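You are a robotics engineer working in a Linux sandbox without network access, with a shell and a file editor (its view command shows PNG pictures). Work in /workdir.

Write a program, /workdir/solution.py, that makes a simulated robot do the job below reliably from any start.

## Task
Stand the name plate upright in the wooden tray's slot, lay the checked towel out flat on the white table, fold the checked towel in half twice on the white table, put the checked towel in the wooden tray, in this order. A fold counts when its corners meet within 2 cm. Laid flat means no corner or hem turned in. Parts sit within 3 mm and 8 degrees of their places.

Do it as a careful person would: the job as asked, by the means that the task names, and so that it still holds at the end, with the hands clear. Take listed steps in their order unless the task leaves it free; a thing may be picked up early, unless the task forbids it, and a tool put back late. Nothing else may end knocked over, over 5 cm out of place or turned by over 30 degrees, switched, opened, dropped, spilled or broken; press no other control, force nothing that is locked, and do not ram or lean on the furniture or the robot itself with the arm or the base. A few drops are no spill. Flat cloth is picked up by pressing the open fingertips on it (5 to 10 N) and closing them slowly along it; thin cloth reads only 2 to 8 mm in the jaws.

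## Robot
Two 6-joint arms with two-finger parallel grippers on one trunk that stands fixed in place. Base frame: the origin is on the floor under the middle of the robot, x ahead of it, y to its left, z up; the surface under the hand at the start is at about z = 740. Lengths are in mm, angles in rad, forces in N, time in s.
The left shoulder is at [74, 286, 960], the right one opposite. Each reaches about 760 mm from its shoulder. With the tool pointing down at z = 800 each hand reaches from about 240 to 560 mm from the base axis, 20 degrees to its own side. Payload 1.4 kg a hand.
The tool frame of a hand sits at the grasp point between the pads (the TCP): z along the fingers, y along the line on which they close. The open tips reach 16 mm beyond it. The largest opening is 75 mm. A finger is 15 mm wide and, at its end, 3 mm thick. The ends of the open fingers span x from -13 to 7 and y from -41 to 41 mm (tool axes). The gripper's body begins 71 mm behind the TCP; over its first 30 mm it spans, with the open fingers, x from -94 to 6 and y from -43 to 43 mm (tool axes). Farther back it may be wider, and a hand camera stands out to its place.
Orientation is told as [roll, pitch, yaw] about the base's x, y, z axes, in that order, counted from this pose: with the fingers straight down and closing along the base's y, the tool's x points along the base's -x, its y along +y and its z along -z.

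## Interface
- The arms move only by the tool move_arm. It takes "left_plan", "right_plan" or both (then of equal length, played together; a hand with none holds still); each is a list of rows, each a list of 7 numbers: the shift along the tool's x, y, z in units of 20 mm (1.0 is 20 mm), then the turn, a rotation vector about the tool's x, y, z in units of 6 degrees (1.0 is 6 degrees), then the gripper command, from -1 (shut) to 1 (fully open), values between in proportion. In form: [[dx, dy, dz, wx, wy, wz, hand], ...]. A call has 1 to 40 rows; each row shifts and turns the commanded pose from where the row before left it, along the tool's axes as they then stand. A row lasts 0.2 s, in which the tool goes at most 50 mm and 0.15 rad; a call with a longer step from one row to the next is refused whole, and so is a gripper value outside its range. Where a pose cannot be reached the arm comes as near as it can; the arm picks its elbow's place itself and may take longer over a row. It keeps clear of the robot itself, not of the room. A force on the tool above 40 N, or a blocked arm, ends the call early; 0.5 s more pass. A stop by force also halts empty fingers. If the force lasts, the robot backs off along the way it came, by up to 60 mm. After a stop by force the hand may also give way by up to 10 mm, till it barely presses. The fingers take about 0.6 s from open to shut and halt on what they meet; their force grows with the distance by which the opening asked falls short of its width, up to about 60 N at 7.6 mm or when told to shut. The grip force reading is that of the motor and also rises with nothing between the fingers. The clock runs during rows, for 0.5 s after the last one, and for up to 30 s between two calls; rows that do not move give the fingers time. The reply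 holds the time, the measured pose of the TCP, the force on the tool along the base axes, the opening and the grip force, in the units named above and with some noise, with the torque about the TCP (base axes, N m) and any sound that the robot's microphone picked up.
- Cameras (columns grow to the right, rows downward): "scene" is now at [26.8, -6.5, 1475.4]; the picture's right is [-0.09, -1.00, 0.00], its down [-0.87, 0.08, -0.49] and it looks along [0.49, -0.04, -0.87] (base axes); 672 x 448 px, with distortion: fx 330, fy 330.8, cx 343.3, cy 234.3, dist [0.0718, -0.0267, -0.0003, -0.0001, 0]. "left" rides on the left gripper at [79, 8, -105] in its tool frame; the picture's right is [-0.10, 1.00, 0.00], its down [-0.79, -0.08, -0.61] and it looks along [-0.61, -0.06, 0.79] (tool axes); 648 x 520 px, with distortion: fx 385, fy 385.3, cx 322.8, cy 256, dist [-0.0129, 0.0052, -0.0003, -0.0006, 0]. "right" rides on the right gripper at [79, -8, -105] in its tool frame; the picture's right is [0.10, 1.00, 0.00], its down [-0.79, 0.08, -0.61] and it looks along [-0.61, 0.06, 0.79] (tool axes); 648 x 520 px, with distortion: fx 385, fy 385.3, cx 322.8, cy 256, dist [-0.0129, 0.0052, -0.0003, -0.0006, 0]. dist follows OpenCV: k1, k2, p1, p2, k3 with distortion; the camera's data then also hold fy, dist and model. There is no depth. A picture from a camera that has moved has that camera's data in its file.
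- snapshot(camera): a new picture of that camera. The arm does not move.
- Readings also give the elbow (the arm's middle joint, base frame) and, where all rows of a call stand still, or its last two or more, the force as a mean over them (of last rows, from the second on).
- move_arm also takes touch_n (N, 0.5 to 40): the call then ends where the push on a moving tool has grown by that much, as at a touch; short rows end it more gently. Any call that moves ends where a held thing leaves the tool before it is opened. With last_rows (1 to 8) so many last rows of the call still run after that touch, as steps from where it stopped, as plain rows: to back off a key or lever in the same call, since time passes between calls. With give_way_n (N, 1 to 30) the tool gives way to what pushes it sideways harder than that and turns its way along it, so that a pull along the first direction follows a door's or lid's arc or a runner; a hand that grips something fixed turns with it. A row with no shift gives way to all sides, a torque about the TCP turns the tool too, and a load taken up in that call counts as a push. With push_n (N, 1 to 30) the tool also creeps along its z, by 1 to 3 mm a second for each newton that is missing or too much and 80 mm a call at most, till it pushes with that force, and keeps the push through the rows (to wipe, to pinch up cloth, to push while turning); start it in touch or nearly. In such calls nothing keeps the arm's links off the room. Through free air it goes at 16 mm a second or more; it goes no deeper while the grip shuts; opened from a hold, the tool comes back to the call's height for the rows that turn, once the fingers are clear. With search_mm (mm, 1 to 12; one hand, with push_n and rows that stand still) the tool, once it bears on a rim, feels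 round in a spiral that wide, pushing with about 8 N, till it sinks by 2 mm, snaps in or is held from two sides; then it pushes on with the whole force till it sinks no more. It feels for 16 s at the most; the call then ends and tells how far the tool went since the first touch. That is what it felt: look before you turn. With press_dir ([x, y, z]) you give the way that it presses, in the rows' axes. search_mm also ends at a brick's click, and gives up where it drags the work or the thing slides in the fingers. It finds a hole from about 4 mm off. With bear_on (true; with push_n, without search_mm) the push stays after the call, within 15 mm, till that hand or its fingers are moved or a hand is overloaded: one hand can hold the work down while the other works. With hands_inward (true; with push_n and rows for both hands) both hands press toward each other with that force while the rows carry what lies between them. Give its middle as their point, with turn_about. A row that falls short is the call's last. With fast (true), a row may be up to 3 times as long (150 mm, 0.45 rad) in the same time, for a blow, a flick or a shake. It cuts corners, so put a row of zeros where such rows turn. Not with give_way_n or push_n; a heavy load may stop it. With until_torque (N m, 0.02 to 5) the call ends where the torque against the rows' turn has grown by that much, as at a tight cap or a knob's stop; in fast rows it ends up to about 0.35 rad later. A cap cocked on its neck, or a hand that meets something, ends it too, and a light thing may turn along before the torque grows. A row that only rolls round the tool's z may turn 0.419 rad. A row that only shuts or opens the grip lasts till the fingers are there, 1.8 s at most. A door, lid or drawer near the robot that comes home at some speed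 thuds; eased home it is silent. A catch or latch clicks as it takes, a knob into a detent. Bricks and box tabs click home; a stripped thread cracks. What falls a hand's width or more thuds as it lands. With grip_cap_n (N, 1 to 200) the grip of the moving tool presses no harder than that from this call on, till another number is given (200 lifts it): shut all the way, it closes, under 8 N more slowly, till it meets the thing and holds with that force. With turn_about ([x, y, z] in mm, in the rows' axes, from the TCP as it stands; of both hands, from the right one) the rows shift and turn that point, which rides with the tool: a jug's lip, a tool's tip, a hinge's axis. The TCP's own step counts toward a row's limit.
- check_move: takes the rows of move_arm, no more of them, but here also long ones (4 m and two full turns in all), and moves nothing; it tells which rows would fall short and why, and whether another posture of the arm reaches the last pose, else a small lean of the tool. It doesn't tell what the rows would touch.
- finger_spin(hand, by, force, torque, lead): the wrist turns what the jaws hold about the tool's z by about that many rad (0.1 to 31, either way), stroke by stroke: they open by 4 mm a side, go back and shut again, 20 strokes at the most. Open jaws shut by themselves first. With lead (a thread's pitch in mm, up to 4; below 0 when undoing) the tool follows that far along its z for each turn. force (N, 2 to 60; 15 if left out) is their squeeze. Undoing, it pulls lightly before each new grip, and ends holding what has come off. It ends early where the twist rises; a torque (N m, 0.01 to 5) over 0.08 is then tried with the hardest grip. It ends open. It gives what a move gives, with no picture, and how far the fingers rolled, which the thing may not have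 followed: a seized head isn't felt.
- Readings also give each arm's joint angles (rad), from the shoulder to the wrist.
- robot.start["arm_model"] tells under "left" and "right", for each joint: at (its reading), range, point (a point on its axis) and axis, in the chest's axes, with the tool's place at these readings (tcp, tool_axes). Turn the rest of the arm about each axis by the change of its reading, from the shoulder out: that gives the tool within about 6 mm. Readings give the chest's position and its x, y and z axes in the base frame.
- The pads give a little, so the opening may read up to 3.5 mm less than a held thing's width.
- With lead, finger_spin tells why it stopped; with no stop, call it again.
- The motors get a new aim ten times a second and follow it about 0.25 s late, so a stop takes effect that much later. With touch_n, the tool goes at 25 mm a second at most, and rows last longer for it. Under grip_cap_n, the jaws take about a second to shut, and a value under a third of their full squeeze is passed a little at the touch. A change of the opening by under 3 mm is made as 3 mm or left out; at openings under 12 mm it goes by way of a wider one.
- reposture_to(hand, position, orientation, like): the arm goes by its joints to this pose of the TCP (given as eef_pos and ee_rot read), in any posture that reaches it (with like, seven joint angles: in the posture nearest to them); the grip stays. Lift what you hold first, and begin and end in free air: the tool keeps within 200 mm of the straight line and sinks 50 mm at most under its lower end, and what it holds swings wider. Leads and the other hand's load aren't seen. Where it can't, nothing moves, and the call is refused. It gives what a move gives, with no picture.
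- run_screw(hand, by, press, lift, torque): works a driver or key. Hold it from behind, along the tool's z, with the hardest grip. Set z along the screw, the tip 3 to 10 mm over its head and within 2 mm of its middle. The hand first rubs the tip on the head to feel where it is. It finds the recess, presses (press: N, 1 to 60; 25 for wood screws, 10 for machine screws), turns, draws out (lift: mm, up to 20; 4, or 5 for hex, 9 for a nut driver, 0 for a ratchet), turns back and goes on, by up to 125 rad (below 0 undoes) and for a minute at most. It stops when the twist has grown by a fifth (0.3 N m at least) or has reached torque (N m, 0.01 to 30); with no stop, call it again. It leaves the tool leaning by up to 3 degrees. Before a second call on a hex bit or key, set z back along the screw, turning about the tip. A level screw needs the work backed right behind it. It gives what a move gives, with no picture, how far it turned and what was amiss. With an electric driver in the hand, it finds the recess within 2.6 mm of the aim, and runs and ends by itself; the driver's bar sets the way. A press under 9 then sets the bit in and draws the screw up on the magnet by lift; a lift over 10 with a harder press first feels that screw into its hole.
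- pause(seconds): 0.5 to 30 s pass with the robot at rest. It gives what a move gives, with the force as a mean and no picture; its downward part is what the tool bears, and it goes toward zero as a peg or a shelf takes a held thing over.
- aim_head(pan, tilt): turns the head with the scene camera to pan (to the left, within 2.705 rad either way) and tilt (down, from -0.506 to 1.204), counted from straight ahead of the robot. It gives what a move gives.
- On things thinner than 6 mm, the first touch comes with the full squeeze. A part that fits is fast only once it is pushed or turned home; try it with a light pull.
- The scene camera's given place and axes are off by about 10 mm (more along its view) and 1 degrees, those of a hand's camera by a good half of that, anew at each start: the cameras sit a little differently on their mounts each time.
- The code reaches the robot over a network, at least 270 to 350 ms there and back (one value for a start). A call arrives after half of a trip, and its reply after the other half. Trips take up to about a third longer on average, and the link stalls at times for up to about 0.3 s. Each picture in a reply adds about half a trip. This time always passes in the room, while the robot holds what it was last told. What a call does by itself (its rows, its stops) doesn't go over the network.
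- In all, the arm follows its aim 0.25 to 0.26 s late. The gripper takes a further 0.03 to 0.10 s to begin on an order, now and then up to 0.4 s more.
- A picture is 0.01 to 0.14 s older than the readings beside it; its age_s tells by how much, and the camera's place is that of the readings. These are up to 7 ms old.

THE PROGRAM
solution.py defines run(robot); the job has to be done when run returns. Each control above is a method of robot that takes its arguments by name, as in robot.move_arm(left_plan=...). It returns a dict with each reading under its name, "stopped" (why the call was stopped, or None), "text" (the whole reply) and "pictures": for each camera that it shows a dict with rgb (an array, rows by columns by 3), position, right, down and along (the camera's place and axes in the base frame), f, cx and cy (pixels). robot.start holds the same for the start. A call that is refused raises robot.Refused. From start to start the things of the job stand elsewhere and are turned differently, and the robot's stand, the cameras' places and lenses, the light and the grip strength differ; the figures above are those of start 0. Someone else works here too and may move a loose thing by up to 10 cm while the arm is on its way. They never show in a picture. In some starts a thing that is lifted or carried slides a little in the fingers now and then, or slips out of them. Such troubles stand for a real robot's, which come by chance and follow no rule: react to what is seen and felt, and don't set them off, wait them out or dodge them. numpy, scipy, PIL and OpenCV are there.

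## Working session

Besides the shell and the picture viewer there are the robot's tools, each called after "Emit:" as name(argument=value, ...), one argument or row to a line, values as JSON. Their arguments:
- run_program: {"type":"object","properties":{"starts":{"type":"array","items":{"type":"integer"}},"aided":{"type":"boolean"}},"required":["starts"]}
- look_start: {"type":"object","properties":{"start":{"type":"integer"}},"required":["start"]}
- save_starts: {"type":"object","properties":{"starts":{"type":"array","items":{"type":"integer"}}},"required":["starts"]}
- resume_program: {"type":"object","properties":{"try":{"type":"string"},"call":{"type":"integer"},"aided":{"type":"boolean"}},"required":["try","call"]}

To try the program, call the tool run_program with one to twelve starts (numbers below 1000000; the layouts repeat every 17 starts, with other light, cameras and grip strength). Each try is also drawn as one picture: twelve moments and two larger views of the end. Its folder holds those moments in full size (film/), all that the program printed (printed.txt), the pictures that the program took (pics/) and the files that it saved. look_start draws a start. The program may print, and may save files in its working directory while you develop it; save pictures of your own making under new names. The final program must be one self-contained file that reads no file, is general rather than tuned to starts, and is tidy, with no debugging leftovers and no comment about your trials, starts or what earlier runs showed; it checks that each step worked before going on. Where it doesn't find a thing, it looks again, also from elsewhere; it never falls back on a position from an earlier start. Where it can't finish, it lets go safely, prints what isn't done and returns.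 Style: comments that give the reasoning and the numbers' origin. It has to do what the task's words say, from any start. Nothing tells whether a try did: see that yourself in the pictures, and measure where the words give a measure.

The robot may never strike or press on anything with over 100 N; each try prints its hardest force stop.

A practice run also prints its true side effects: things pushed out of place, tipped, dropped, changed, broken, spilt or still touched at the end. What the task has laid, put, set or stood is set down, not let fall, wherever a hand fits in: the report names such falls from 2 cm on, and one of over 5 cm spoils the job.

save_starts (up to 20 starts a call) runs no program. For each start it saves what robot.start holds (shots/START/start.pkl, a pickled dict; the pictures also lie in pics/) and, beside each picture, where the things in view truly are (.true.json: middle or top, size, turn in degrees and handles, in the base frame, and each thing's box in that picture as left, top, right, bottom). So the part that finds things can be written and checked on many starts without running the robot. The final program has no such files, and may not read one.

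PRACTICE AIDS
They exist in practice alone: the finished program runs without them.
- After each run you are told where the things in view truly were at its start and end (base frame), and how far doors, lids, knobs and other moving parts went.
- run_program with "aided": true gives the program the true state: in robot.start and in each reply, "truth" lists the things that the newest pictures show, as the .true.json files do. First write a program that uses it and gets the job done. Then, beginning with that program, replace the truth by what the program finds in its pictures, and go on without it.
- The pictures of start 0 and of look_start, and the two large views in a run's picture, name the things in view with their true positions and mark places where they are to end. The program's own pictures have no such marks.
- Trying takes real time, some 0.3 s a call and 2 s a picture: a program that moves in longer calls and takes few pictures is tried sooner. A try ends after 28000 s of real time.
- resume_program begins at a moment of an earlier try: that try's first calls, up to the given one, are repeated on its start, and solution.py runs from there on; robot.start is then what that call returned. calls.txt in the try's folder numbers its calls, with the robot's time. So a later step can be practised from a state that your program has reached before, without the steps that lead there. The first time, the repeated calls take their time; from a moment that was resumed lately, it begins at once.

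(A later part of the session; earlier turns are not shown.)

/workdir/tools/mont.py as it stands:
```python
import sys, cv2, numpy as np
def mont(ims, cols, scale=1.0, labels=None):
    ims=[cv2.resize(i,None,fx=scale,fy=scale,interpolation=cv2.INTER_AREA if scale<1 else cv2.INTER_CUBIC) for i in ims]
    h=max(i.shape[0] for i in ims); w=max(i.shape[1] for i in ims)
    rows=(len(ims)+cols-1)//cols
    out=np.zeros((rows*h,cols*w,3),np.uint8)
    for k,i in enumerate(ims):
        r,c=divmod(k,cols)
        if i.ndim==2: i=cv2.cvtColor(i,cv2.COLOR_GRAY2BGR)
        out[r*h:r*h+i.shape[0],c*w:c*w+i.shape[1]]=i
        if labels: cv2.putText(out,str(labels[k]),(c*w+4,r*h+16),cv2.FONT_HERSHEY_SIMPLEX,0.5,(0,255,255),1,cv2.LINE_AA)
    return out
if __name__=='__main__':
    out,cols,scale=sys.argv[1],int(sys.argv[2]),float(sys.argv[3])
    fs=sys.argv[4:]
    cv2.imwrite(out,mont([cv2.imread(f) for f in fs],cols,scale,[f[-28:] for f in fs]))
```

```bash
cd /workdir && head -40 runs/144_start5/log.txt | cut -c1-220; ls runs/144_start5/*.pkl | head -20; cat tools/pk.py | head -30; sed -n 2125,2150p solution.py
```

```text
#2 t393 FOLD [428. 212.] 103.0 [434. 165.] packet1 true -221,80,0 -218,87,1 216,86,3 210,83,0 z [0, 3, 1, 13] 13 gaps [7, 7, 431, 434, 437, 429]
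   end [2.2 3.8] [ -5.8 165.9] 0.3444289397530598
   end [ 0.2 -0.2] [ -7.1 162.1] -0.3992170708943182
#5 t399 FOLD [399. -18.] 103.0 [ -7. 162.] sight true -4,1,0 -1,7,1 433,7,3 427,4,0 z [0, 3, 1, 13] 13 gaps [7, 7, 431, 434, 437, 429]
   miss [-0.4 -1.4 -0. ]
   level l -0.17
   level l 0.05
#10 edge 6.2 [  5.7 -14.9  -0.9] [  5.5 -14.   19. ]
#13 t417 FOLD [402. -30.] 103.0 [ 74. -35.  43. 421.] under true 24,-59,45 21,-53,47 432,7,3 428,5,0 z [1, 3, 47, 50] 65 gaps [7, 5, 411, 417, 416, 413]
#19 t426 FOLD [402. -30.] 103.0 [ 41. -47. 745. 257.] faces true -5,-27,13 -4,-23,22 431,10,3 426,8,0 z [1, 3, 22, 4] 29 gaps [9, 5, 433, 437, 438, 432]
Lost second_fold:2184 take_end:2214 sight:2144 <genexpr>:2144 corner:2135 
#24 t436 FOLD [434. 201.] 105.0 [433. 164.] packet1 true -223,73,3 -221,74,3 215,84,3 211,82,0 z [1, 3, 3, 4] 17 gaps [2, 5, 435, 437, 439, 432]
   end [-2.5 13.3] [-16.  168.2] 4.637402723869372
   end [ 2.7 -1.8] [ -5.4 149.1] -3.617254772986436
#27 t442 FOLD [423. -28.] 106.0 [ -8. 151.] sight true -5,2,3 -2,3,3 434,5,3 429,3,0 z [1, 3, 3, 4] 17 gaps [2, 5, 435, 437, 439, 432]
   miss [ 3.7 -2.6  0. ]
   miss [-0.8 -0.   0. ]
   level l -0.17
   level l 0.05
#33 edge 4.3 [  8.3 -14.2   0.5] [ 12.6 -16.6  21.3]
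#36 t462 FOLD [427. -41.] 106.0 [ 73. -37.  43. 421.] under true 11,-41,45 14,-41,46 434,7,3 430,5,0 z [1, 3, 38, 44] 69 gaps [3, 5, 424, 425, 428, 421]
#42 t473 FOLD [427. -41.] 106.0 [ 26. -39. 749.  27.] faces true -6,-14,26 0,-19,24 431,10,3 427,8,0 z [2, 3, 26, 5] 26 gaps [7, 5, 435, 433, 439, 429]
   end [ 3.4 32.1] [-15.  168.2] 6.39810494687196
Lost second_fold:2184 take_end:2214 sight:2147 
#47 t483 FOLD [442. 190.] 108.0 [434. 163.] packet1 true -222,79,0 -218,77,2 216,82,3 212,81,0 z [1, 3, 0, 7] 12 gaps [4, 4, 435, 435, 438, 431]
#53 t501 FOLD [429. 213.] 104.0 [433. 165.] packet1 true -221,81,0 -217,80,2 213,87,3 209,84,0 z [1, 3, 0, 8] 10 gaps [4, 5, 431, 430, 434, 427]
   end [5.7 5.2] [ -0.5 163.5] -1.5408158900471316
   end [-0.9  0.6] [ -9.6 158.7] 1.2787476096662376
#56 t507 FOLD [407. -14.] 104.0 [ -9. 158.] sight true -6,4,0 -2,3,2 427,11,3 424,9,0 z [1, 3, 0, 8] 10 gaps [4, 5, 431, 430, 434, 427]
   miss [ 1.6 -2.6  0. ]
   miss [ 1.4 -1.2 -0. ]
   level l -0.15
   level l -0.07
#62 edge 4.3 [  8.6 -13.   -0.4] [  9.9 -14.8  19.5]
#65 t528 FOLD [410. -26.] 104.0 [ 75. -40.  43. 413.] under true 17,-37,31 27,-25,31 432,10,3 428,8,0 z [1, 3, 31, 39] 65 gaps [15, 5, 415, 407, 418, 403]
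#71 t537 FOLD [410. -26.] 104.0 [ 23. -41. 745.  31.] faces true -2,-32,14 0,-4,34 429,12,3 425,11,0 z [1, 3, 34, 3] 34 gaps [34, 4, 430, 431, 434, 427]
   end [11.4 28.5] [ -9.4 158.1] 2.6733893934671222
Lost second_fold:2184 take_end:2214 sight:2147 
  settle r 10 1.1
#77 t548 FOLD [433. 203.] 106.0 [432. 162.] packet1 true -216,63,0 -217,83,16 215,83,3 212,82,0 z [1, 3, 16, 3] 17 gaps [25, 4, 429, 433, 432, 429]
runs/144_start5/cal.pkl
runs/144_start5/s002_scene.pkl
runs/144_start5/s004_right.pkl
runs/144_start5/s005_left.pkl
runs/144_start5/s013_right.pkl
runs/144_start5/s019_right.pkl
runs/144_start5/s020_left.pkl
runs/144_start5/s024_scene.pkl
runs/144_start5/s026_right.pkl
runs/144_start5/s027_left.pkl
runs/144_start5/s036_right.pkl
runs/144_start5/s042_right.pkl
runs/144_start5/s043_left.pkl
runs/144_start5/s047_scene.pkl
runs/144_start5/s053_scene.pkl
runs/144_start5/s055_right.pkl
runs/144_start5/s056_left.pkl
runs/144_start5/s065_right.pkl
runs/144_start5/s071_right.pkl
runs/144_start5/s072_left.pkl
import sys,pickle,glob,cv2,numpy as np
sys.path.insert(0,'/workdir/tools')
from mont import mont
def load(f):
    r=pickle.load(open(f,'rb')); r['pic']['rgb']=cv2.imdecode(np.frombuffer(r['png'],np.uint8),1)[:,:,::-1].copy(); return r
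def thing(r,name):
    for t in r['truth'] or []:
        if t['name']==name: return t
if __name__=='__main__':
    out,cols,scale=sys.argv[1],int(sys.argv[2]),float(sys.argv[3]); fs=sys.argv[4:]
    cv2.imwrite(out,mont([load(f)['pic']['rgb'][:,:,::-1].copy() for f in fs],cols,scale,[f[5:][-34:-4] for f in fs]))
            return True
        self.slide(frame, goal, {self.hand: (-135, 0), self.helper: (115, 0)}, 0)

    def corner(self, view, end, outward, closed, reach):
        """Where the open or the closed corner shows, along and across that end, which faces along the towel's length
        (outward = 1) or against it."""
        width, side = FOLDED[1][1] * closed, self.side * (1 if closed else -1)
        frame = np.r_[end.at(0, width, 0)[:2], heading(end.length)]
        box = view.extent(frame, *np.sort([vec(-45, -45) - reach / 2, vec(8, 8) + reach] * vec(outward, side), 0))
        if box is None:
            raise Lost
        return vec(box[int(outward > 0), 0], self.side * box[int(side > 0), 1] + width)

    def sight(self, views, end, outward, slack):
        """Finds that end anew, with a view of its open corner and one of its closed corner."""
        for reach in (slack, 18):
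            turn = np.mean([wrap(view.grain(end.at(-25 * outward, width, 0)[:2]) - heading(end.length), np.pi / 2)
                            for view, width in zip(views, (45, 125))])
            end = End(end.corner, rot(turn * UP) @ end.length, rot(turn * UP) @ end.width)
            first, last = (self.corner(view, end, outward, closed, reach) for closed, view in enumerate(views))
            print("   end", first, last, np.degrees(turn))
            if np.abs(first).max() > reach + 4 or np.abs(last - first - (0, FOLDED[1][1])).max() > 25:
                raise Lost
            end = End(end.at(*first, 0), end.length, end.width, last - first)
        dev_fold(self.body, np.r_[end.corner[:2], heading(end.length)], end.closed, 'sight')
        return end
```

```bash
cd /workdir && R=runs/144_start5; python tools/pk.py tmp/a.png 3 0.8 $R/s013_right.pkl $R/s019_right.pkl $R/s020_left.pkl $R/s036_right.pkl $R/s042_right.pkl $R/s043_left.pkl $R/s065_right.pkl $R/s071_right.pkl $R/s072_left.pkl; cat src/k_cloth.py
```

```text
# ---------------------------------------------------------------- handling cloth

PINCH_MM = 44.0          # narrower jaws raise too low a pleat to hold
HEM_GRIP = vec(14, 32)   # from the side and from the held hem: the sides then hang straight
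LOW_Z = TABLE_Z + 15     # fingertips at the end of a lay-down
STRIP_Z = TABLE_Z + 45   # down to here the strip of cloth beyond the fingers hangs free
WIDE_SPAN = 260.0        # two grippers that face each other need this much

# Where to pinch, the heading along which the jaws are to close, and the heading toward the towel's middle.
Spot = namedtuple("Spot", "point closing inward")


class Lost(Exception):
    """The towel isn't in the hand, or not where it was seen: look again."""


class OutOfReach(Lost):
    """No pose of the hand gets to that spot."""


def both(angle):
    """A direction for the left hand and its mirror image for the right one."""
    return {hand: SIDE[hand] * np.radians(angle) for hand in HANDS}


def yaw_of(R):
    return heading(R[:, 1]) - np.pi / 2


def jaw_pose(tip, R, out, width):
    """The pose in which one of two fingertips, that far apart, is at tip, and the other one lies toward out."""
    return tip + width / 2 * R[:, 1] * np.sign(R[:, 1] @ out) - TIP * R[:, 2], R


def shifted(spot, shift):
    return spot._replace(point=spot.point + shift)


def by_hand(spots):
    return dict(zip(HANDS, sorted(spots, key=lambda spot: -spot.point[1])))


def line_spots(sheet, v, inset):
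    """The two grips on the line that lies v mm from the hem 0-1; their jaws close across it, toward a larger v."""
    frames = sheet.frames(vec((inset, v), (TOWEL[0] - inset, v)))
    return by_hand(Spot(frame[:2], frame[2] + np.pi / 2, frame[2] + turn) for frame, turn in zip(frames, (0, np.pi)))


def glide(start, end, high, low):
    """The way of a lay-down. It sinks at 45 degrees and then levels out, so that the hand outruns the cloth it pays out."""
    return [np.r_[start + s * (end - start), low + (high - low) * (1 - s) ** 1.4] for s in np.linspace(0, 1, 8)]


class ClothHands:
    """Pinches, stretches and lays down. The towel is stiff and keeps its creases. So the jaws close along
    its threads (a slanting crease turns a corner in), each hand turns with the cloth it holds, and cloth is
    always laid down trailing, which draws it flat."""

    def __init__(self, station):
        self.station, self.body = station, station.body
        self.holds = {}       # for each hand that holds cloth: the heading toward the towel's middle, counted from its yaw
        for arm in self.body.arm.values():
            arm.floor = self.floor

    def floor(self, points):
        """The height of the table, the tray, the name plate or the robot's stand, with some room round them."""
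        stand = (points[..., 0] < 170) & (np.abs(points[..., 1]) < 420)
        points = into(self.station.tray, points)
        tray, plate = (np.abs(points) < TRAY_HALF + 25).all(-1), (np.abs(points - (BOX_X, 0)) < (55, 75)).all(-1)
        return np.select([stand, plate, tray], [895, RIM_Z + 35, RIM_Z], TABLE_Z)

    def look(self):
        return self.station.look_at_table(self.holds)

    def look_from(self, hand):
        return Top(self.body.look(hand), self.station.table, self.station.tray)

    def room(self, half=TOWEL[0] / 2 + 40, wish=0.0):
        """The table's near and far x, and the y nearest to wish that has that much free table on both sides."""
        (near, right), (far, left) = self.station.table
        rim = out_of(self.station.tray, TRAY_HALF * SQUARE)[:, 1]
        right, left = (right, rim.min()) if self.station.near == "left" else (rim.max(), left)
        spare = min(half, (left - right) / 2)
        return near, far, float(np.clip(wish, right + spare, left - spare))

    def nearer_hand(self, point):
        return "left" if point[1] > 0 else "right"

    def azimuth(self, hand, point):
        return heading(point - self.body.arm[hand].base[:2])

    def pinch_pose(self, hand, spot, slew=20):
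        """Of the two yaws that close the jaws that way, the one whose camera looks at the cloth, if the arm allows."""
        low, high = self.station.table
        wish = heading(along(spot.inward) + 0.3 * along(self.azimuth(hand, spot.point) - SIDE[hand] * 0.5))
        yaw = wish + wrap(spot.closing + np.pi / 2 - wish, np.pi)
        if ((spot.point > low + 20) & (spot.point < high - 60)).all():
            for turn, off in ((0, 10), (np.pi, 10), (0, slew), (np.pi, slew)):
                pose = self.body.arm[hand].reach(at_height(spot.point, TABLE_Z), yaw + turn, 0.0, True, off)
                if pose is not None:
                    return pose
        raise OutOfReach("%s %s" % (hand, spot.point))

    def within_reach(self, spots):
        try:
            return all([self.pinch_pose(hand, spot) for hand, spot in spots.items()])
        except OutOfReach:
            return False

    def hover(self, poses, height, grip):
        self.body.move({h: (p + height * UP, R) for h, (p, R) in poses.items()}, by_joints=True, grip=grip)
        self.body.settle(poses)

    def peer(self, spots, height):
        """Each hand's own view of its spot from that height; backing off keeps the spot between the fingers."""
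        poses = {}
        for hand, spot in spots.items():
            p, R = self.pinch_pose(hand, spot, 60)
            p, arm = p + height * UP, self.body.arm[hand]
            back = p - 0.6 * (height - 30) * along(yaw_of(R))
            poses[hand] = (back, R) if arm.fits(back, R, 0.05) else (p, R) if arm.fits(p, R, 0.03) else (
                arm.reach(at_height(spot.point, TABLE_Z + height), yaw_of(R)))
            if poses[hand] is None:
                raise OutOfReach
        self.hover(poses, 0, 1.0)
        return {hand: self.look_from(hand) for hand in spots}

    def match(self, spots, top):
        """The scene camera is off by up to 20 mm, half the pattern's period. So each hand looks for the
        towel's outline from high up, and then for the checks round its spot. Returns the shifts and the close views."""
        shifts = dict.fromkeys(spots, vec(0, 0))
        for height, radius, reach in ((150, 240, 36), (30, 70, 14)):
            views = self.peer({h: shifted(spot, shifts[h]) for h, spot in spots.items()}, height)
            for hand, close in views.items():
                shifts[hand], likeness = top.offset(close, spots[hand].point, shifts[hand], radius, reach)
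                if likeness < 0.76:
                    raise Lost
        return shifts, views

    def take(self, spots, top):
        shifts = self.match(spots, top)[0]
        self.pinch({hand: shifted(spot, shifts[hand]) for hand, spot in spots.items()})

    def pressed(self, hand, p, R, less=0.0):
        """The aim that presses the fingertips down at that pose. The arm is the softer the farther it reaches. Fingertips
        that lie beyond the wrist would skid outward as it gives way, by about a fifth of that overhang."""
        arm = self.body.arm[hand]
        out = (p - arm.base) * (1, 1, 0)
        joints = arm.joints(p, R)
        if joints is None:
            raise OutOfReach
        overhang = (p + TIP * R[:, 2] - arm.points(joints)[2]) @ unit(out)
        return p - (PRESS - less + 0.06 * max(norm(out) - 420, -60)) * UP - 0.2 * max(overhang, 0) * unit(out), R

    def level(self, hands):
        """Half a degree of roll puts all the load on one fingertip, which then only drags the cloth. The
        torque (0.15 N m or more) tells which one, so each hand rolls till it turns round."""
        body, sides = self.body, dict.fromkeys(hands, 0)
        for _ in range(5):
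            goals = {}
            for hand, before in list(sides.items()):
                p, R = body.aim(hand)
                axis = unit(np.cross(UP, R[:, 1]))
                torque = axis @ body.now[hand + "_moment"]
                print("   level", hand[0], "%.2f" % torque)
                sides[hand] = side = np.sign(torque) * (abs(torque) > 0.08)
                if side:
                    axes = rot(np.radians(0.45 if side == -before else 0.9) * side * axis) @ R
                    goals[hand] = p + TIP * (R - axes)[:, 2], axes
                if side in (0, -before):
                    del sides[hand]
            if goals:
                body.move(goals, rest=int(bool(sides)))
            if not sides:
                return

    def press(self, poses, tolerance):
        """Presses the open fingertips down at these poses. The joints' friction sets them off by some mm; if that is
        too much, they try once more. Across the line on which they close, half as much again is allowed."""
        body, misses = self.body, dict.fromkeys(poses, np.zeros(3))
        for _ in range(2):
            aims = {h: (p - misses[h], R) for h, (p, R) in poses.items()}
            body.move({h: [(p + 12 * UP, R), (p + 3 * UP, R), self.pressed(h, p, R)] for h, (p, R) in aims.items()}, step=10, rest=1)
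            misses = {h: np.clip(body.tip(h) - p - TIP * R[:, 2], -10, 10) * (1, 1, 0) for h, (p, R) in poses.items()}
            print("   miss", *misses.values())
            if all(max(abs(miss @ poses[h][1][:, 1]), norm(miss) / 1.5) < tolerance for h, miss in misses.items()):
                break
        self.level(poses)

    def pinch(self, spots, tolerance=8):
        """Presses the open fingertips on the cloth and closes them along it."""
        body = self.body
        poses = {hand: self.pinch_pose(hand, spot, 30) for hand, spot in spots.items()}
        self.hover(poses, np.clip(min(body.tip(hand)[2] for hand in spots) - TABLE_Z - 8, 22, 55), opening(PINCH_MM))
        self.press(poses, tolerance)
        if body.jaws(poses, -1.0, rows=5):
            body.jaws(poses, -1.0, rows=2)          # a pleat that gives way can end the call early
        body.move({h: (p + 16 * UP, R) for h, (p, R) in poses.items()}, step=14)
        for hand, (p, R) in poses.items():
            dev_pinch(body, hand, poses[hand])
            if body.width(hand) > 0.5:
                self.holds[hand] = spots[hand].inward - yaw_of(R)
        if any(hand not in self.holds for hand in spots):
            raise Lost

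    def inward(self, hand):
        return yaw_of(self.body.aim(hand)[1]) + self.holds[hand]

    def carry(self, ways, step=30):
        """ways: for each hand a list of places for its fingertips, each with the heading that its cloth is to have there."""
        goals = {}
        for hand, way in ways.items():
            goals[hand] = [self.body.arm[hand].hold(tip, inward - self.holds[hand], *swing) for tip, inward, *swing in way]
            if any(pose is None for pose in goals[hand]):
                raise Lost("no hold %s %s" % (hand, way))
        stopped = self.body.move(goals, step=step, by_joints=True)
        if stopped: print("STOP", stopped[:70], {h: self.body.tip(h).round() for h in ways})
        if stopped or any(self.body.width(hand) < 0.3 for hand in ways):
            raise Lost

    def carry_pair(self, way, span, inward, swing=0.0):
        """The fingers swing away from the robot by that angle along the way."""
        self.carry({h: [(middle + vec(0, SIDE[h] * span / 2, 0), inward[h], share * swing)
                        for middle, share in zip(way, np.linspace(0, 1, len(way)))] for h in HANDS}, 25)

    def stretch(self, middle, most, inward):
        """Lifts the towel, turns it square to the robot and moves the hands apart till it holds them back; returns that span."""
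        body, ways = self.body, {}
        left, right = (body.tip(hand) for hand in HANDS)
        span, turn = min(max(norm(left - right) - 15, WIDE_SPAN), most - 8), heading(left - right) - np.pi / 2
        for hand in HANDS:
            ways[hand] = [(s * middle + (1 - s) * (left + right) / 2 + SIDE[hand] * span / 2 * along(np.pi / 2 + share * turn),
                           self.inward(hand) if share == 1 else inward[hand] + share * turn) for s, share in ((0.25, 1), (0.65, 0.5), (1, 0))]
        self.carry(ways)
        while True:
            lag = sum(SIDE[h] * (body.aim(h)[0] - body.pose(h)[0])[1] for h in HANDS)
            if lag > 12 or span >= most:
                print("  span %.0f lag %.0f" % (span, lag))
                return span - np.clip(lag - 6, 0, 20)
            span = min(span + 22, most)
            self.carry_pair([middle], span, inward)

    def release(self, slides):
        """The fingertips open while they press on the table: that spreads the pleat again. Sliding
        meanwhile, they spread it to that side only."""
        body, lands, strokes, ups = self.body, {}, {}, {}
        for hand, slide in slides.items():
            p, R = body.aim(hand)
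            p, R = body.arm[hand].reach(at_height(p + TIP * R[:, 2] + slide, TABLE_Z), yaw_of(R), 0.0, True, 40) or (p + slide, R)
            del self.holds[hand]
            down = self.pressed(hand, p, R, 6)[0]
            lands[hand], ups[hand] = [(p - slide + 8 * UP, R), (down - slide, R)], (p + 60 * UP, R)
            strokes[hand] = [(down - max(1 - s, 0) * slide, R, opening(min(s + 0.2, 1) * (PINCH_MM + 8)))
                             for s in np.linspace(0, 1.2, 7)]
        body.move(lands, step=9)
        body.play(strokes)
        body.move(ups, step=15)

    def let_go(self, hands):
        self.release(dict.fromkeys(hands, np.zeros(3)))

    def put_down(self):
        """Lowers whatever the hands still hold to the table and lets go; empty hands rise clear of it."""
        body = self.body
        self.holds = {hand: hold for hand, hold in self.holds.items() if body.width(hand) > 0.3}
        tips = {hand: body.tip(hand) for hand in self.holds}
        if any(tip[2] > STRIP_Z + 15 for tip in tips.values()):
            near, _, y = self.room()
            shift = vec(max(near + 140, 400), y, 0) - np.mean(list(tips.values()), 0)
            for hand, tip in tips.items():
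                tips[hand] = [body.arm[hand].hold(at_height(tip + shift, z), yaw_of(body.aim(hand)[1]))
                              for z in (max(tip[2], 1000), STRIP_Z)]
            body.move({hand: way for hand, way in tips.items() if all(way)}, step=25, by_joints=True)
        if self.holds:
            self.let_go(list(self.holds))
        low = {hand: body.pose(hand) for hand in HANDS if body.tip(hand)[2] < STRIP_Z}
        if low:
            self.hover(low, 50, 1.0)

    def lay_doubled(self, hanging, span, way, end, aside=0.0):
        """Both hands lift the towel by the line they hold and lay it down, going away from the robot (way = 1) or toward it,
        with that line at x = end. The part that leads ends underneath. The hems first brush along the table, which sweeps them back."""
        y, run = self.room(wish=aside)[2], vec(way, 0)
        span = self.stretch(vec(450, y, TABLE_Z + hanging + 25), span, both(-90))
        start = vec(end, y) - (hanging + 20) * run
        brush = at_height(np.clip(start - 120 * run, (240, -np.inf), (self.room()[1] - 60, np.inf)), TABLE_Z + hanging - 10)
        if way > 0:
            course = [vec(max(end - back, 240), y, TABLE_Z + hanging - down) for back, down in ((hanging + 80, -15), (hanging + 80, 12), (hanging + 25, 24))]
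            self.carry_pair(course + [course[-1] + s * vec(hanging + 25, 0, -s ** 0.25 * (hanging - 84)) for s in (0.25, 0.5, 0.75, 1)], span, both(-90))
            return self.topple(vec(1, 0, 0))
        self.carry_pair([brush + 25 * UP, brush], span, both(-90))
        self.carry_pair(glide(start, vec(end, y), TABLE_Z + hanging - 45, TABLE_Z + 6), span, both(-90), np.radians(50))
        self.slip_off(vec(-1, 0, 0))

    def slip_off(self, out, hands=HANDS):
        """Lets go with the fingers lying along the cloth: the upper one lifts, and the lower one draws out from under it."""
        body = self.body
        strokes = {hand: [] for hand in hands}
        for hand, stroke in strokes.items():
            p, R = body.aim(hand)
            for width, back in ((6, 0), (12, 0), (12, 0), (12, 8), (12, 16), (12, 24), (12, 32), (12, 40)):
                axes = rot(np.radians(0.3 * back) * np.cross(out, UP)) @ R         # steeper, or the wrist would meet the stand
                stroke.append((*jaw_pose(p + TIP * R[:, 2] + back * (out + 0.25 * UP), axes, UP, width), opening(width + 3)))
            self.holds.pop(hand, None)
        body.play(strokes)
        body.move({h: (stroke[-1][0] + vec(0, 40 * SIDE[h], 70), stroke[-1][1]) for h, stroke in strokes.items()}, step=20)

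    def topple(self, out):
        """Lets go just above the table and tips the pleat outward. Pressed down upright, its foot would take a second crease."""
        body = self.body
        poses = {hand: body.aim(hand) for hand in self.holds}
        print("   topple", [(body.tip(h), np.degrees(np.arccos(-R[2, 2])).round()) for h, (p, R) in poses.items()])
        body.play({h: [(p + (width / 2 + push) * out, R, opening(width + 3))
                       for width, push in ((8, 0), (16, 0), (24, 4), (32, 10), (32, 16), (32, 22))] for h, (p, R) in poses.items()})
        self.holds.clear()
        body.move({h: (body.aim(h)[0] + 60 * UP, R) for h, (_, R) in poses.items()}, step=20)
```

View /workdir/tmp/a.png

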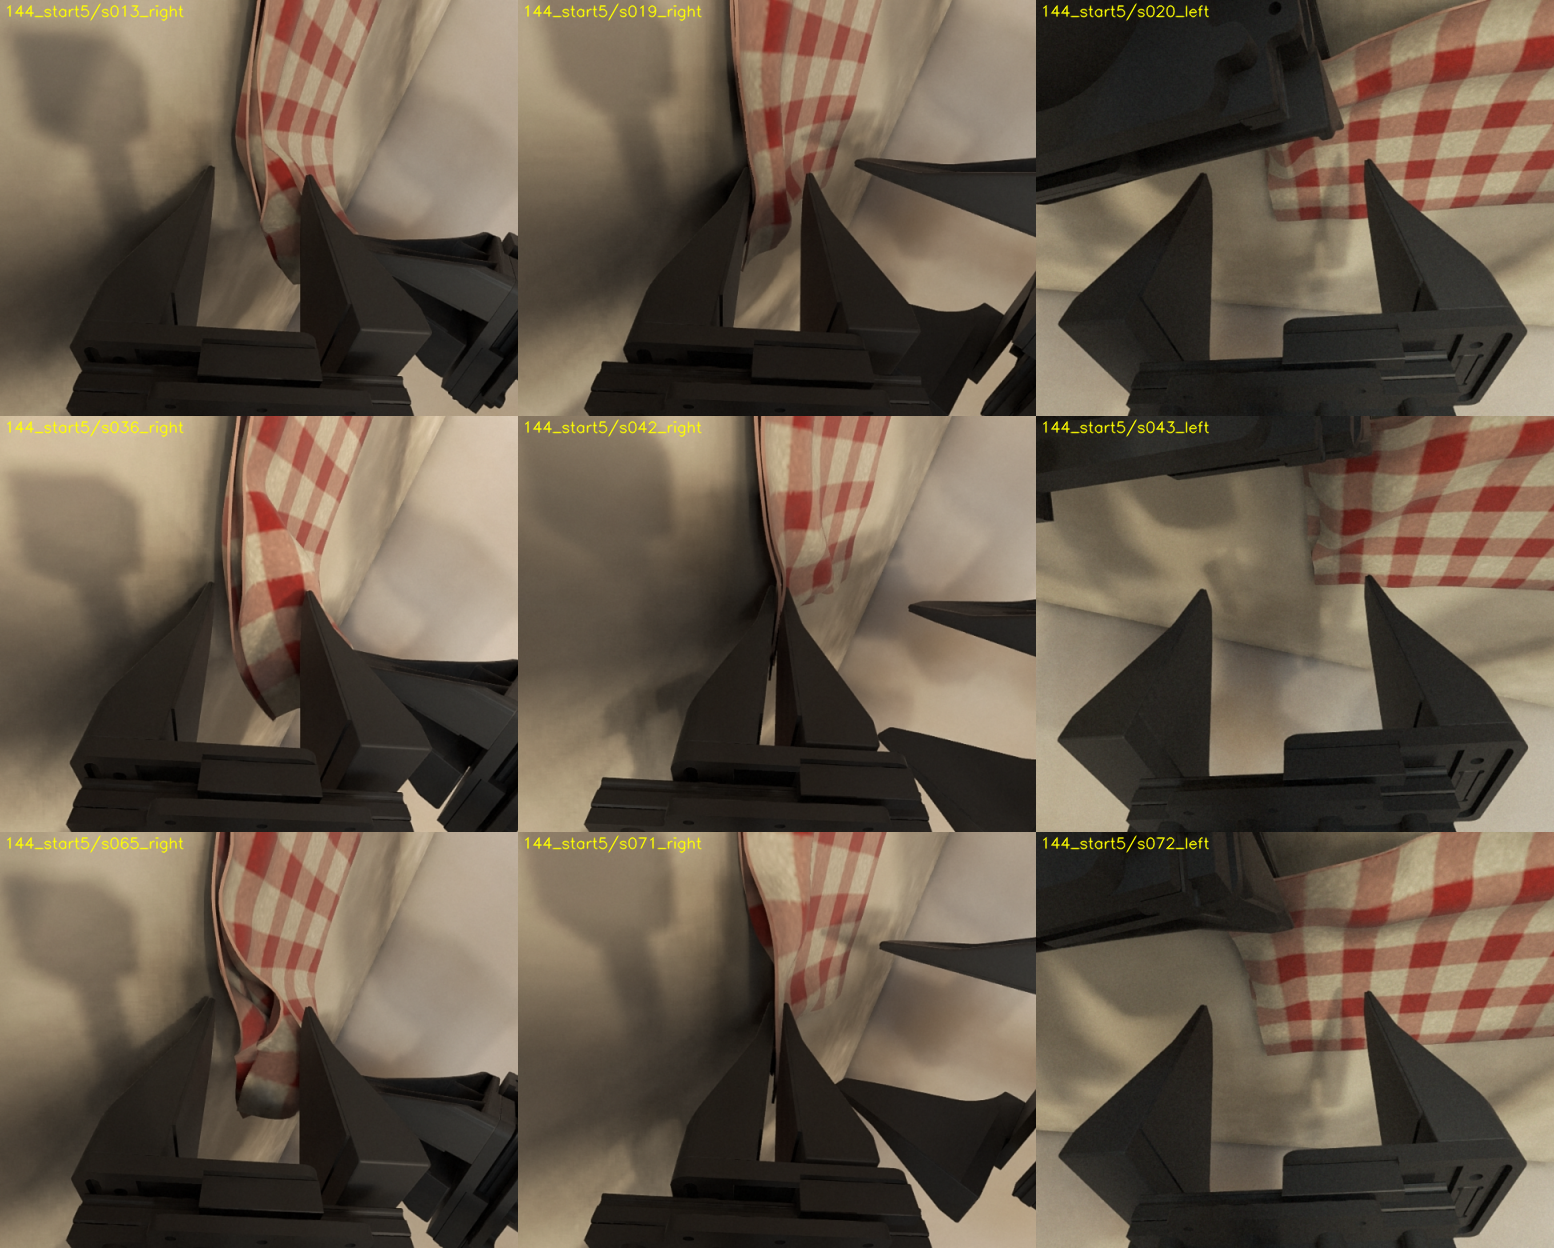

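```bash
cd /workdir && sed -n 186,194p runs/144_start5/calls.txt | cut -c1-260; cat src/a_core.py | sed -n 1,391p
```

```text
186 419.2 s move_arm
187 421.4 s move_arm
188 422.5 s move_arm
189 424.3 s move_arm
190 426.1 s move_arm
191 426.4 s snapshot
192 426.9 s snapshot
193 429.6 s move_arm
194 431.5 s move_arm
from collections import namedtuple

import numpy as np
import cv2
from scipy import ndimage, optimize
from scipy.spatial.transform import Rotation

HANDS = ("left", "right")
SIDE = {"left": 1.0, "right": -1.0}
OTHER = {"left": "right", "right": "left"}
UP = np.array([0.0, 0.0, 1.0])
TABLE_Z = 740.0                       # given height of the work surface
TIP = 16.0                            # the fingertips reach this far beyond the TCP
OPEN_MM = 75.0
DOWN = np.diag([-1.0, 1.0, -1.0])     # tool axes at roll = pitch = yaw = 0
HAND_HULL = np.array([(x, y, z) for y in (-50, 50) for x, z in ((-94, -71), (6, -71), (50, -90), (100, -100))])  # body, camera


class Trouble(Exception):
    """A step cannot be done."""


# ---------------------------------------------------------------- geometry

def vec(*v):
    return np.array(v, float)


def norm(v):
    return float(np.linalg.norm(v))


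def unit(v):
    return np.asarray(v, float) / max(norm(v), 1e-9)


def at_height(p, z):
    return vec(p[0], p[1], z)


def heading(v):
    return float(np.arctan2(v[1], v[0]))


def along(angle):
    return vec(np.cos(angle), np.sin(angle), 0.0)


def wrap(angle, period=2 * np.pi):
    return (angle + period / 2) % period - period / 2


def rot(v):
    return Rotation.from_rotvec(v).as_matrix()


def rotvec(R):
    return Rotation.from_matrix(R).as_rotvec()


def tool_down(yaw, lean=0.0, roll=0.0):
    """Fingers down with the hand camera looking toward yaw; lean swings the fingertips
    that way (about the closing line), roll swings them to the left of it."""
    cy, sy, cl, sl, cr, sr = np.cos(yaw), np.sin(yaw), np.cos(lean), np.sin(lean), np.cos(roll), np.sin(roll)
    return (np.array([[cy, -sy, 0], [sy, cy, 0], [0, 0, 1]]) @ np.array([[cl, 0, -sl], [0, 1, 0], [sl, 0, cl]])
            @ np.array([[1, 0, 0], [0, cr, -sr], [0, sr, cr]]) @ DOWN)


# ---------------------------------------------------------------- arm kinematics

class Arm:
    """Closed-form kinematics; the lengths and limits are taken from the robot's arm_model.
    Joints here: azimuth, shoulder, elbow, wrist pitch, wrist side tilt, roll."""

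    def __init__(self, model, chest):
        point, axis = np.array(model["point"]) + chest, np.array(model["axis"])
        at, limits = np.array(model["at"]), np.array(model["range"])
        self.base = at_height(point[0], point[1][2])
        self.offset = norm(point[1] - self.base)
        self.upper, self.fore = norm(point[3] - point[1]), norm(point[4] - point[3])
        self.crank = at[1] + at[3] - np.arccos((point[4] - point[3])[2] / self.fore)
        wrist = point[6] + axis[6] * ((point[5] - point[6]) @ axis[6])
        self.link = norm(wrist - point[4])
        self.tcp = np.array(model["tool_axes"]) @ (np.array(model["tcp"]) + chest - wrist)
        self.limits = np.array([[-2.5, 2.5], limits[1], limits[3], limits[4],
                                limits[5] - np.pi / 2, limits[6]])
        self.error = np.zeros(6)
        self.floor = lambda points: TABLE_Z          # how high the things under these points are

    def points(self, q):
        """Shoulder, elbow, wrist pitch joint and wrist centre."""
        out = along(q[0])
        pts = [self.base + self.offset * out]
        for length, a in ((self.upper, q[1]), (self.fore, q[1] + q[2] - self.crank),
                          (self.link, q[1] + q[2] + q[3])):
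            pts.append(pts[-1] + length * (out * np.sin(a) + UP * np.cos(a)))
        return pts

    def pose(self, q):
        R = self.axes(q[0], q[1] + q[2] + q[3], q[4], q[5])
        return self.points(q)[3] + R @ self.tcp, R

    @staticmethod
    def axes(azimuth, pitch, side, roll):
        return rot(UP * azimuth) @ Rotation.from_euler("YXZ", [pitch, side, roll]).as_matrix()

    def angles(self, p, R):
        """The inverse of axes."""
        azimuth = heading(p - R @ self.tcp - self.base)
        c, s = np.cos(azimuth), np.sin(azimuth)
        M = np.array([[c, s, 0], [-s, c, 0], [0, 0, 1]]) @ R
        return vec(azimuth, np.arctan2(M[0, 2], M[2, 2]) % (2 * np.pi),
                   -np.arcsin(np.clip(M[1, 2], -1, 1)), np.arctan2(M[1, 0], M[1, 1]))

    def true(self, p, R, sign=1.0):
        """Where the hand is when it reads (p, R): each joint's reading is off by a steady angle."""
        q = self.joints(p, R)
        return (p, R) if q is None else self.pose(q + sign * self.error)

    def read(self, p, R):
        return self.true(p, R, -1.0)

    def joints(self, p, R):
        """The elbow-up solution, or None beyond the arm's length."""
        w = p - R @ self.tcp - self.base
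        azimuth, pitch, side, roll = self.angles(p, R)
        r = np.hypot(w[0], w[1]) - self.offset - self.link * np.sin(pitch)
        z = w[2] - self.link * np.cos(pitch)
        bend = (r * r + z * z - self.upper ** 2 - self.fore ** 2) / (2 * self.upper * self.fore)
        if abs(bend) >= 1:
            return None
        bend = np.arccos(bend)
        shoulder = np.arctan2(r, z) - np.arctan2(self.fore * np.sin(bend), self.upper + self.fore * np.cos(bend))
        elbow = bend + self.crank
        return vec(azimuth, shoulder, elbow, pitch - shoulder - elbow, side, roll)

    def margin(self, p, R):
        """Rad left to the nearest joint limit; a nearly straight elbow counts as one."""
        q = self.joints(p, R)
        if q is None:
            return -1.0
        q = q - self.error
        return float(min((q - self.limits[:, 0]).min(), (self.limits[:, 1] - q).min(),
                         q[2] - self.crank - 0.3))

    def fits(self, p, R, margin=0.1):
        hull = p + HAND_HULL @ R.T
        return (hull[:, 2] - self.floor(hull)).min() > 12 and self.margin(p, R) > margin

    def reach(self, tip, yaw, lean=0.0, on_table=False, slew=90):
        """The pose with the fingertips at tip that is nearest to the wished lean and yaw, slew degrees off at the
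        most. On the table both tips must be level, and beyond 38 degrees of lean the camera would touch."""
        leans = np.arange(-22, 39, 4) if on_table else np.arange(-10, 91, 8)
        rolls = [0] if on_table else np.arange(-60, 61, 10)
        grid = np.radians([(t, l, r) for t in np.arange(-slew, slew + 1, 5 if on_table else 10) for l in leans for r in rolls])
        grid = np.vstack([[0, lean, 0], grid])
        cost = (9 if on_table else 1) * grid[:, 0] ** 2 + (grid[:, 1] - lean) ** 2 + 1.5 * grid[:, 2] ** 2
        for turn, tilt, roll in grid[np.argsort(cost, kind="stable")]:
            R = tool_down(yaw + turn, tilt, roll)
            p = tip - TIP * R[:, 2]
            if self.fits(p, R) and (not on_table or self.margin(p + 60 * UP, R) > 0.05):
                return p, R
        return None

    def hold(self, tip, yaw, swing=0.0):
        """The same for a hand that carries cloth. It swings its fingers away from the robot, as wished or to
        gain reach, if possible about the base's y, which doesn't twist a hem held between both hands."""
        outward = heading(tip - self.base)
        grid = np.array([(tilt, share * outward, turn) for tilt in np.radians(np.arange(-35, 100, 5))
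                         for share in (0, 0.35, 0.7, 1) for turn in np.radians(np.arange(-180, 180, 15))])
        cost = 0.3 * (grid[:, 0] - swing) ** 2 + 2 * (grid[:, 1] * np.sin(grid[:, 0])) ** 2 + grid[:, 2] ** 2
        for tilt, way, turn in grid[np.argsort(cost, kind="stable")]:
            R = rot(tilt * along(way - np.pi / 2)) @ tool_down(yaw + turn)
            p = tip - TIP * R[:, 2]
            if self.fits(p, R, 0.12):
                return p, R
        return None


# ---------------------------------------------------------------- cameras

class View:
    """A picture with the pinhole model of its camera (R: right, down, along as columns)."""

    def __init__(self, picture, camera="scene"):
        self.camera, self.tool, self.opening = camera, None, OPEN_MM
        self.rgb = np.ascontiguousarray(picture["rgb"][:, :, :3]).astype(np.uint8)
        self.K = np.array([[picture["f"], 0, picture["cx"]],
                           [0, picture.get("fy", picture["f"]), picture["cy"]], [0, 0, 1.0]])
        self.dist = np.array(picture.get("dist", np.zeros(5)), float)
        axes = np.array([picture["right"], picture["down"], picture["along"]], float).T
        self.R = Rotation.from_matrix(axes).as_matrix()
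        self.p = np.array(picture["position"], float)
        self.given = self.p, self.R

    def hues(self, blur=0.8):
        """log(R/G) and log(G/B): shadows hardly change these."""
        f = cv2.GaussianBlur(self.rgb.astype(np.float32), (0, 0), blur) + 4
        return np.log(f[..., 0] / f[..., 1]), np.log(f[..., 1] / f[..., 2])

    def hidden(self):
        """The pixels that a hand camera's own fingers and gripper cover, with a margin."""
        mask = np.zeros(self.rgb.shape[:2], np.uint8)
        if self.tool is not None:
            p, R = self.tool
            for side in (-1, 1):
                finger = [(x, side * (self.opening / 2 + y), z) for x, y, z in
                          ((7, 0, 16), (7, 3, 16), (-13, 0, 16), (7, 27, -50), (-50, 0, -60), (7, 0, -75), (7, 20, -75))]
                cv2.fillConvexPoly(mask, cv2.convexHull(self.project(p + finger @ R.T).astype(np.int32)), 1)
            mask[int(self.project(p + R @ vec(6, 0, -64))[1]):] = 1
        return cv2.dilate(mask, np.ones((13, 13), np.uint8)) > 0

    def inside(self, pixels, margin=0):
        rows, columns = self.rgb.shape[:2]
        return ((pixels >= margin) & (pixels <= vec(columns - 1, rows - 1) - margin)).all(-1)

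    def project(self, points):
        points = np.asarray(points, float)
        c = (points - self.p) @ self.R
        depth = np.maximum(c[..., 2], 1e-3)
        x, y = c[..., 0] / depth, c[..., 1] / depth
        r2 = np.minimum(x * x + y * y, 2.2)       # the lens polynomial holds only within the picture
        k1, k2, p1, p2, k3 = self.dist[:5]
        gain = 1 + r2 * (k1 + r2 * (k2 + r2 * k3))
        u = x * gain + 2 * p1 * x * y + p2 * (r2 + 2 * x * x)
        v = y * gain + p1 * (r2 + 2 * y * y) + 2 * p2 * x * y
        return np.stack([self.K[0, 0] * u + self.K[0, 2], self.K[1, 1] * v + self.K[1, 2]], -1)

    def rays(self, pixels):
        pixels = np.asarray(pixels, float)
        flat = cv2.undistortPoints(pixels.reshape(-1, 1, 2), self.K, self.dist).reshape(-1, 2)
        d = np.c_[flat, np.ones(len(flat))] @ self.R.T
        return (d / np.linalg.norm(d, axis=1, keepdims=True)).reshape(pixels.shape[:-1] + (3,))

    def on_level(self, pixels, z):
        d = self.rays(pixels)
        return self.p + d * ((z - self.p[2]) / np.minimum(d[..., 2], -1e-3))[..., None]


# ---------------------------------------------------------------- motion

ROW_MM, ROW_RAD = 20.0, np.radians(6.0)      # the units of a move_arm row


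class Body:
    """Moves the arms to poses in the base frame. Rows are relative, so the commanded pose
    (aim) is kept here; it differs from the measured one when a hand presses on something."""

    def __init__(self, robot):
        self.robot, self.now = robot, robot.start
        chest = np.array(self.now["chest position"], float)
        self.arm = {h: Arm(robot.start["arm_model"][h], chest) for h in HANDS}
        self.grip = {h: 1.0 for h in HANDS}
        self.told = {h: self.reading(h) for h in HANDS}
        self.mount = {camera: np.zeros(6) for camera in ("scene",) + HANDS}    # shift and turn, camera axes
        self.seat = {}                                                         # hand cameras, tool axes
        for hand in HANDS:
            view, (p, R) = View(robot.start["pictures"][hand]), self.reading(hand)
            self.seat[hand] = R.T @ (view.p - p), R.T @ view.R

    def reading(self, hand):
        R = Rotation.from_euler("xyz", self.now[hand + "_ee_rot"]).as_matrix() @ DOWN
        return np.array(self.now[hand + "_eef_pos"], float), R

    def pose(self, hand):
        return self.arm[hand].true(*self.reading(hand))

    def aim(self, hand):
        return self.arm[hand].true(*self.told[hand])

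    def tip(self, hand):
        p, R = self.pose(hand)
        return p + TIP * R[:, 2]

    def width(self, hand):
        return float(self.now[hand + "_grip_width"])

    def look(self, camera):
        view = View(self.robot.snapshot(camera=camera)["pictures"][camera], camera)
        if camera in HANDS:
            view.opening = self.width(camera)
        return self.correct(view)

    def correct(self, view):
        """Puts the view's camera where it truly is; a hand's view also gets the tool's pose."""
        p, R = view.given
        if view.camera in HANDS:
            shift, turn = self.seat[view.camera]
            view.tool = self.arm[view.camera].true(p - R @ turn.T @ shift, R @ turn.T)
            p, R = view.tool[0] + view.tool[1] @ shift, view.tool[1] @ turn
        mount = self.mount[view.camera]
        view.p, view.R = p + R @ mount[:3], R @ rot(mount[3:])
        return view

    def play(self, paths, **options):
        """paths: for each hand a list of (position, axes, grip), one for each row."""
        count = max(len(path) for path in paths.values())
        paths = {h: [(*self.arm[h].read(p, R), grip) for p, R, grip in path] for h, path in paths.items()}
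        plans, last = {h: [] for h in paths}, dict(self.told)
        for k in range(count):
            ends = {h: path[min(k, len(path) - 1)] for h, path in paths.items()}
            parts = max(max(norm(p - last[h][0]) / 49, norm(rotvec(last[h][1].T @ R)) / 0.148)
                        for h, (p, R, _) in ends.items())       # a row goes 50 mm and 0.15 rad at the most
            parts /= 3 if options.get("fast") else 1
            for hand, (*end, grip) in ends.items():
                for p, R in self.route(hand, last[hand], end, int(parts) + 1, False):
                    p0, R0 = last[hand]
                    row = np.r_[R0.T @ (p - p0) / ROW_MM, rotvec(R0.T @ R) / ROW_RAD, np.clip(grip, -1, 1)]
                    plans[hand].append([float(x) for x in row])
                    last[hand] = p, R
        for first in range(0, max(map(len, plans.values())), 40):
            part = {hand + "_plan": rows[first:first + 40] for hand, rows in plans.items()}
            self.now = self.robot.move_arm(**part, **options)
            for hand in plans:
                self.grip[hand] = part[hand + "_plan"][-1][6]
            if self.now["stopped"]:
                break
        stopped = self.now["stopped"]
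        for hand, path in paths.items():
            p, R = self.reading(hand)
            astray = norm(p - path[-1][0]) > 35 or norm(rotvec(R.T @ path[-1][1])) > 0.12
            self.told[hand] = (p, R) if self.now["stopped"] or astray else path[-1][:2]
            stopped = stopped or (astray and "fell short")
        return stopped

    def settle(self, hands):
        """For hands in free air. A row that falls a little short ends its call unnoticed, and all later
        rows are off by as much; friction alone leaves 7 mm and 1.2 degrees. An absolute move sets that right."""
        for hand in hands:
            (p, R), (aim, axes) = self.reading(hand), self.told[hand]
            if norm(p - aim) > 9 or norm(rotvec(R.T @ axes)) > 0.025:
                print("  settle", hand[0], "%.0f %.1f" % (norm(p - aim), np.degrees(norm(rotvec(R.T @ axes)))))
                try:
                    self.now = self.robot.reposture_to(
                        hand=hand, position=aim.tolist(), like=list(self.now[hand + "_joint angles"]),
                        orientation=Rotation.from_matrix(axes @ DOWN).as_euler("xyz").tolist())
                except self.robot.Refused:
                    self.told[hand] = p, R

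    def route(self, hand, start, goal, count, by_joints):
        """count poses from start to goal, on a straight line or evenly in the joints."""
        arm = self.arm[hand]
        steps = np.arange(1, count + 1) / count
        if by_joints:
            q0, q1 = arm.joints(*start), arm.joints(*goal)
            if q0 is not None and q1 is not None:
                return [arm.pose(q0 + s * (q1 - q0)) for s in steps]
        turn = rotvec(start[1].T @ goal[1])
        return [(start[0] + s * (goal[0] - start[0]), start[1] @ rot(s * turn)) for s in steps]

    def move(self, goals, step=40.0, by_joints=False, grip=None, rest=0, **options):
        """goals: for each hand a pose or a list of poses, passed together, at step mm a row."""
        goals = {h: g if isinstance(g, list) else [g] for h, g in goals.items()}
        last = {h: self.aim(h) for h in goals}
        paths = {h: [] for h in goals}
        for k in range(max(len(g) for g in goals.values())):
            ends = {h: g[min(k, len(g) - 1)] for h, g in goals.items()}
            count = 1
            while True:
                legs = {h: self.route(h, last[h], ends[h], count, by_joints) for h in goals}
                over = max(max(norm(b[0] - a[0]) / step, norm(rotvec(a[1].T @ b[1])) / 0.14)
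                           for h, leg in legs.items() for a, b in zip([last[h]] + leg, leg))
                if over <= 1.0:
                    break
                count = max(count + 1, int(count * over))
            for h, leg in legs.items():
                paths[h] += [(p, R, self.grip[h] if grip is None else grip) for p, R in leg]
            last = ends
        return self.play({h: path + path[-1:] * rest for h, path in paths.items()}, **options)

    def approach(self, hand, goal, back, distances):
        """Nears goal by way of these distances along back. Friction leaves the hand a few mm off its aim,
        by a lag that changes little while no joint turns back; each step makes up for most of the lag read."""
        self.move({hand: (goal[0] + distances[0] * back, goal[1])}, step=6, rest=1)
        for before, distance in zip(distances, distances[1:]):
            (p, R), (aim, axes) = self.pose(hand), self.aim(hand)
            lag = goal[0] + before * back - p
            self.move({hand: (aim + 0.75 * lag + (distance - before) * back, goal[1] @ R.T @ axes)}, step=6, rest=1)

    def jaws(self, hands, grip, rows=4, rest=2, **options):
        """Brings the fingers to grip over that many rows while the arms stand still."""
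        paths = {}
        for hand in hands:
            values = list(np.linspace(self.grip[hand], grip, rows + 1)[1:]) + [grip] * rest
            paths[hand] = [(*self.aim(hand), g) for g in values]
        return self.play(paths, **options)


def opening(mm):
    """The gripper command for that opening."""
    return 2.0 * mm / OPEN_MM - 1.0
```

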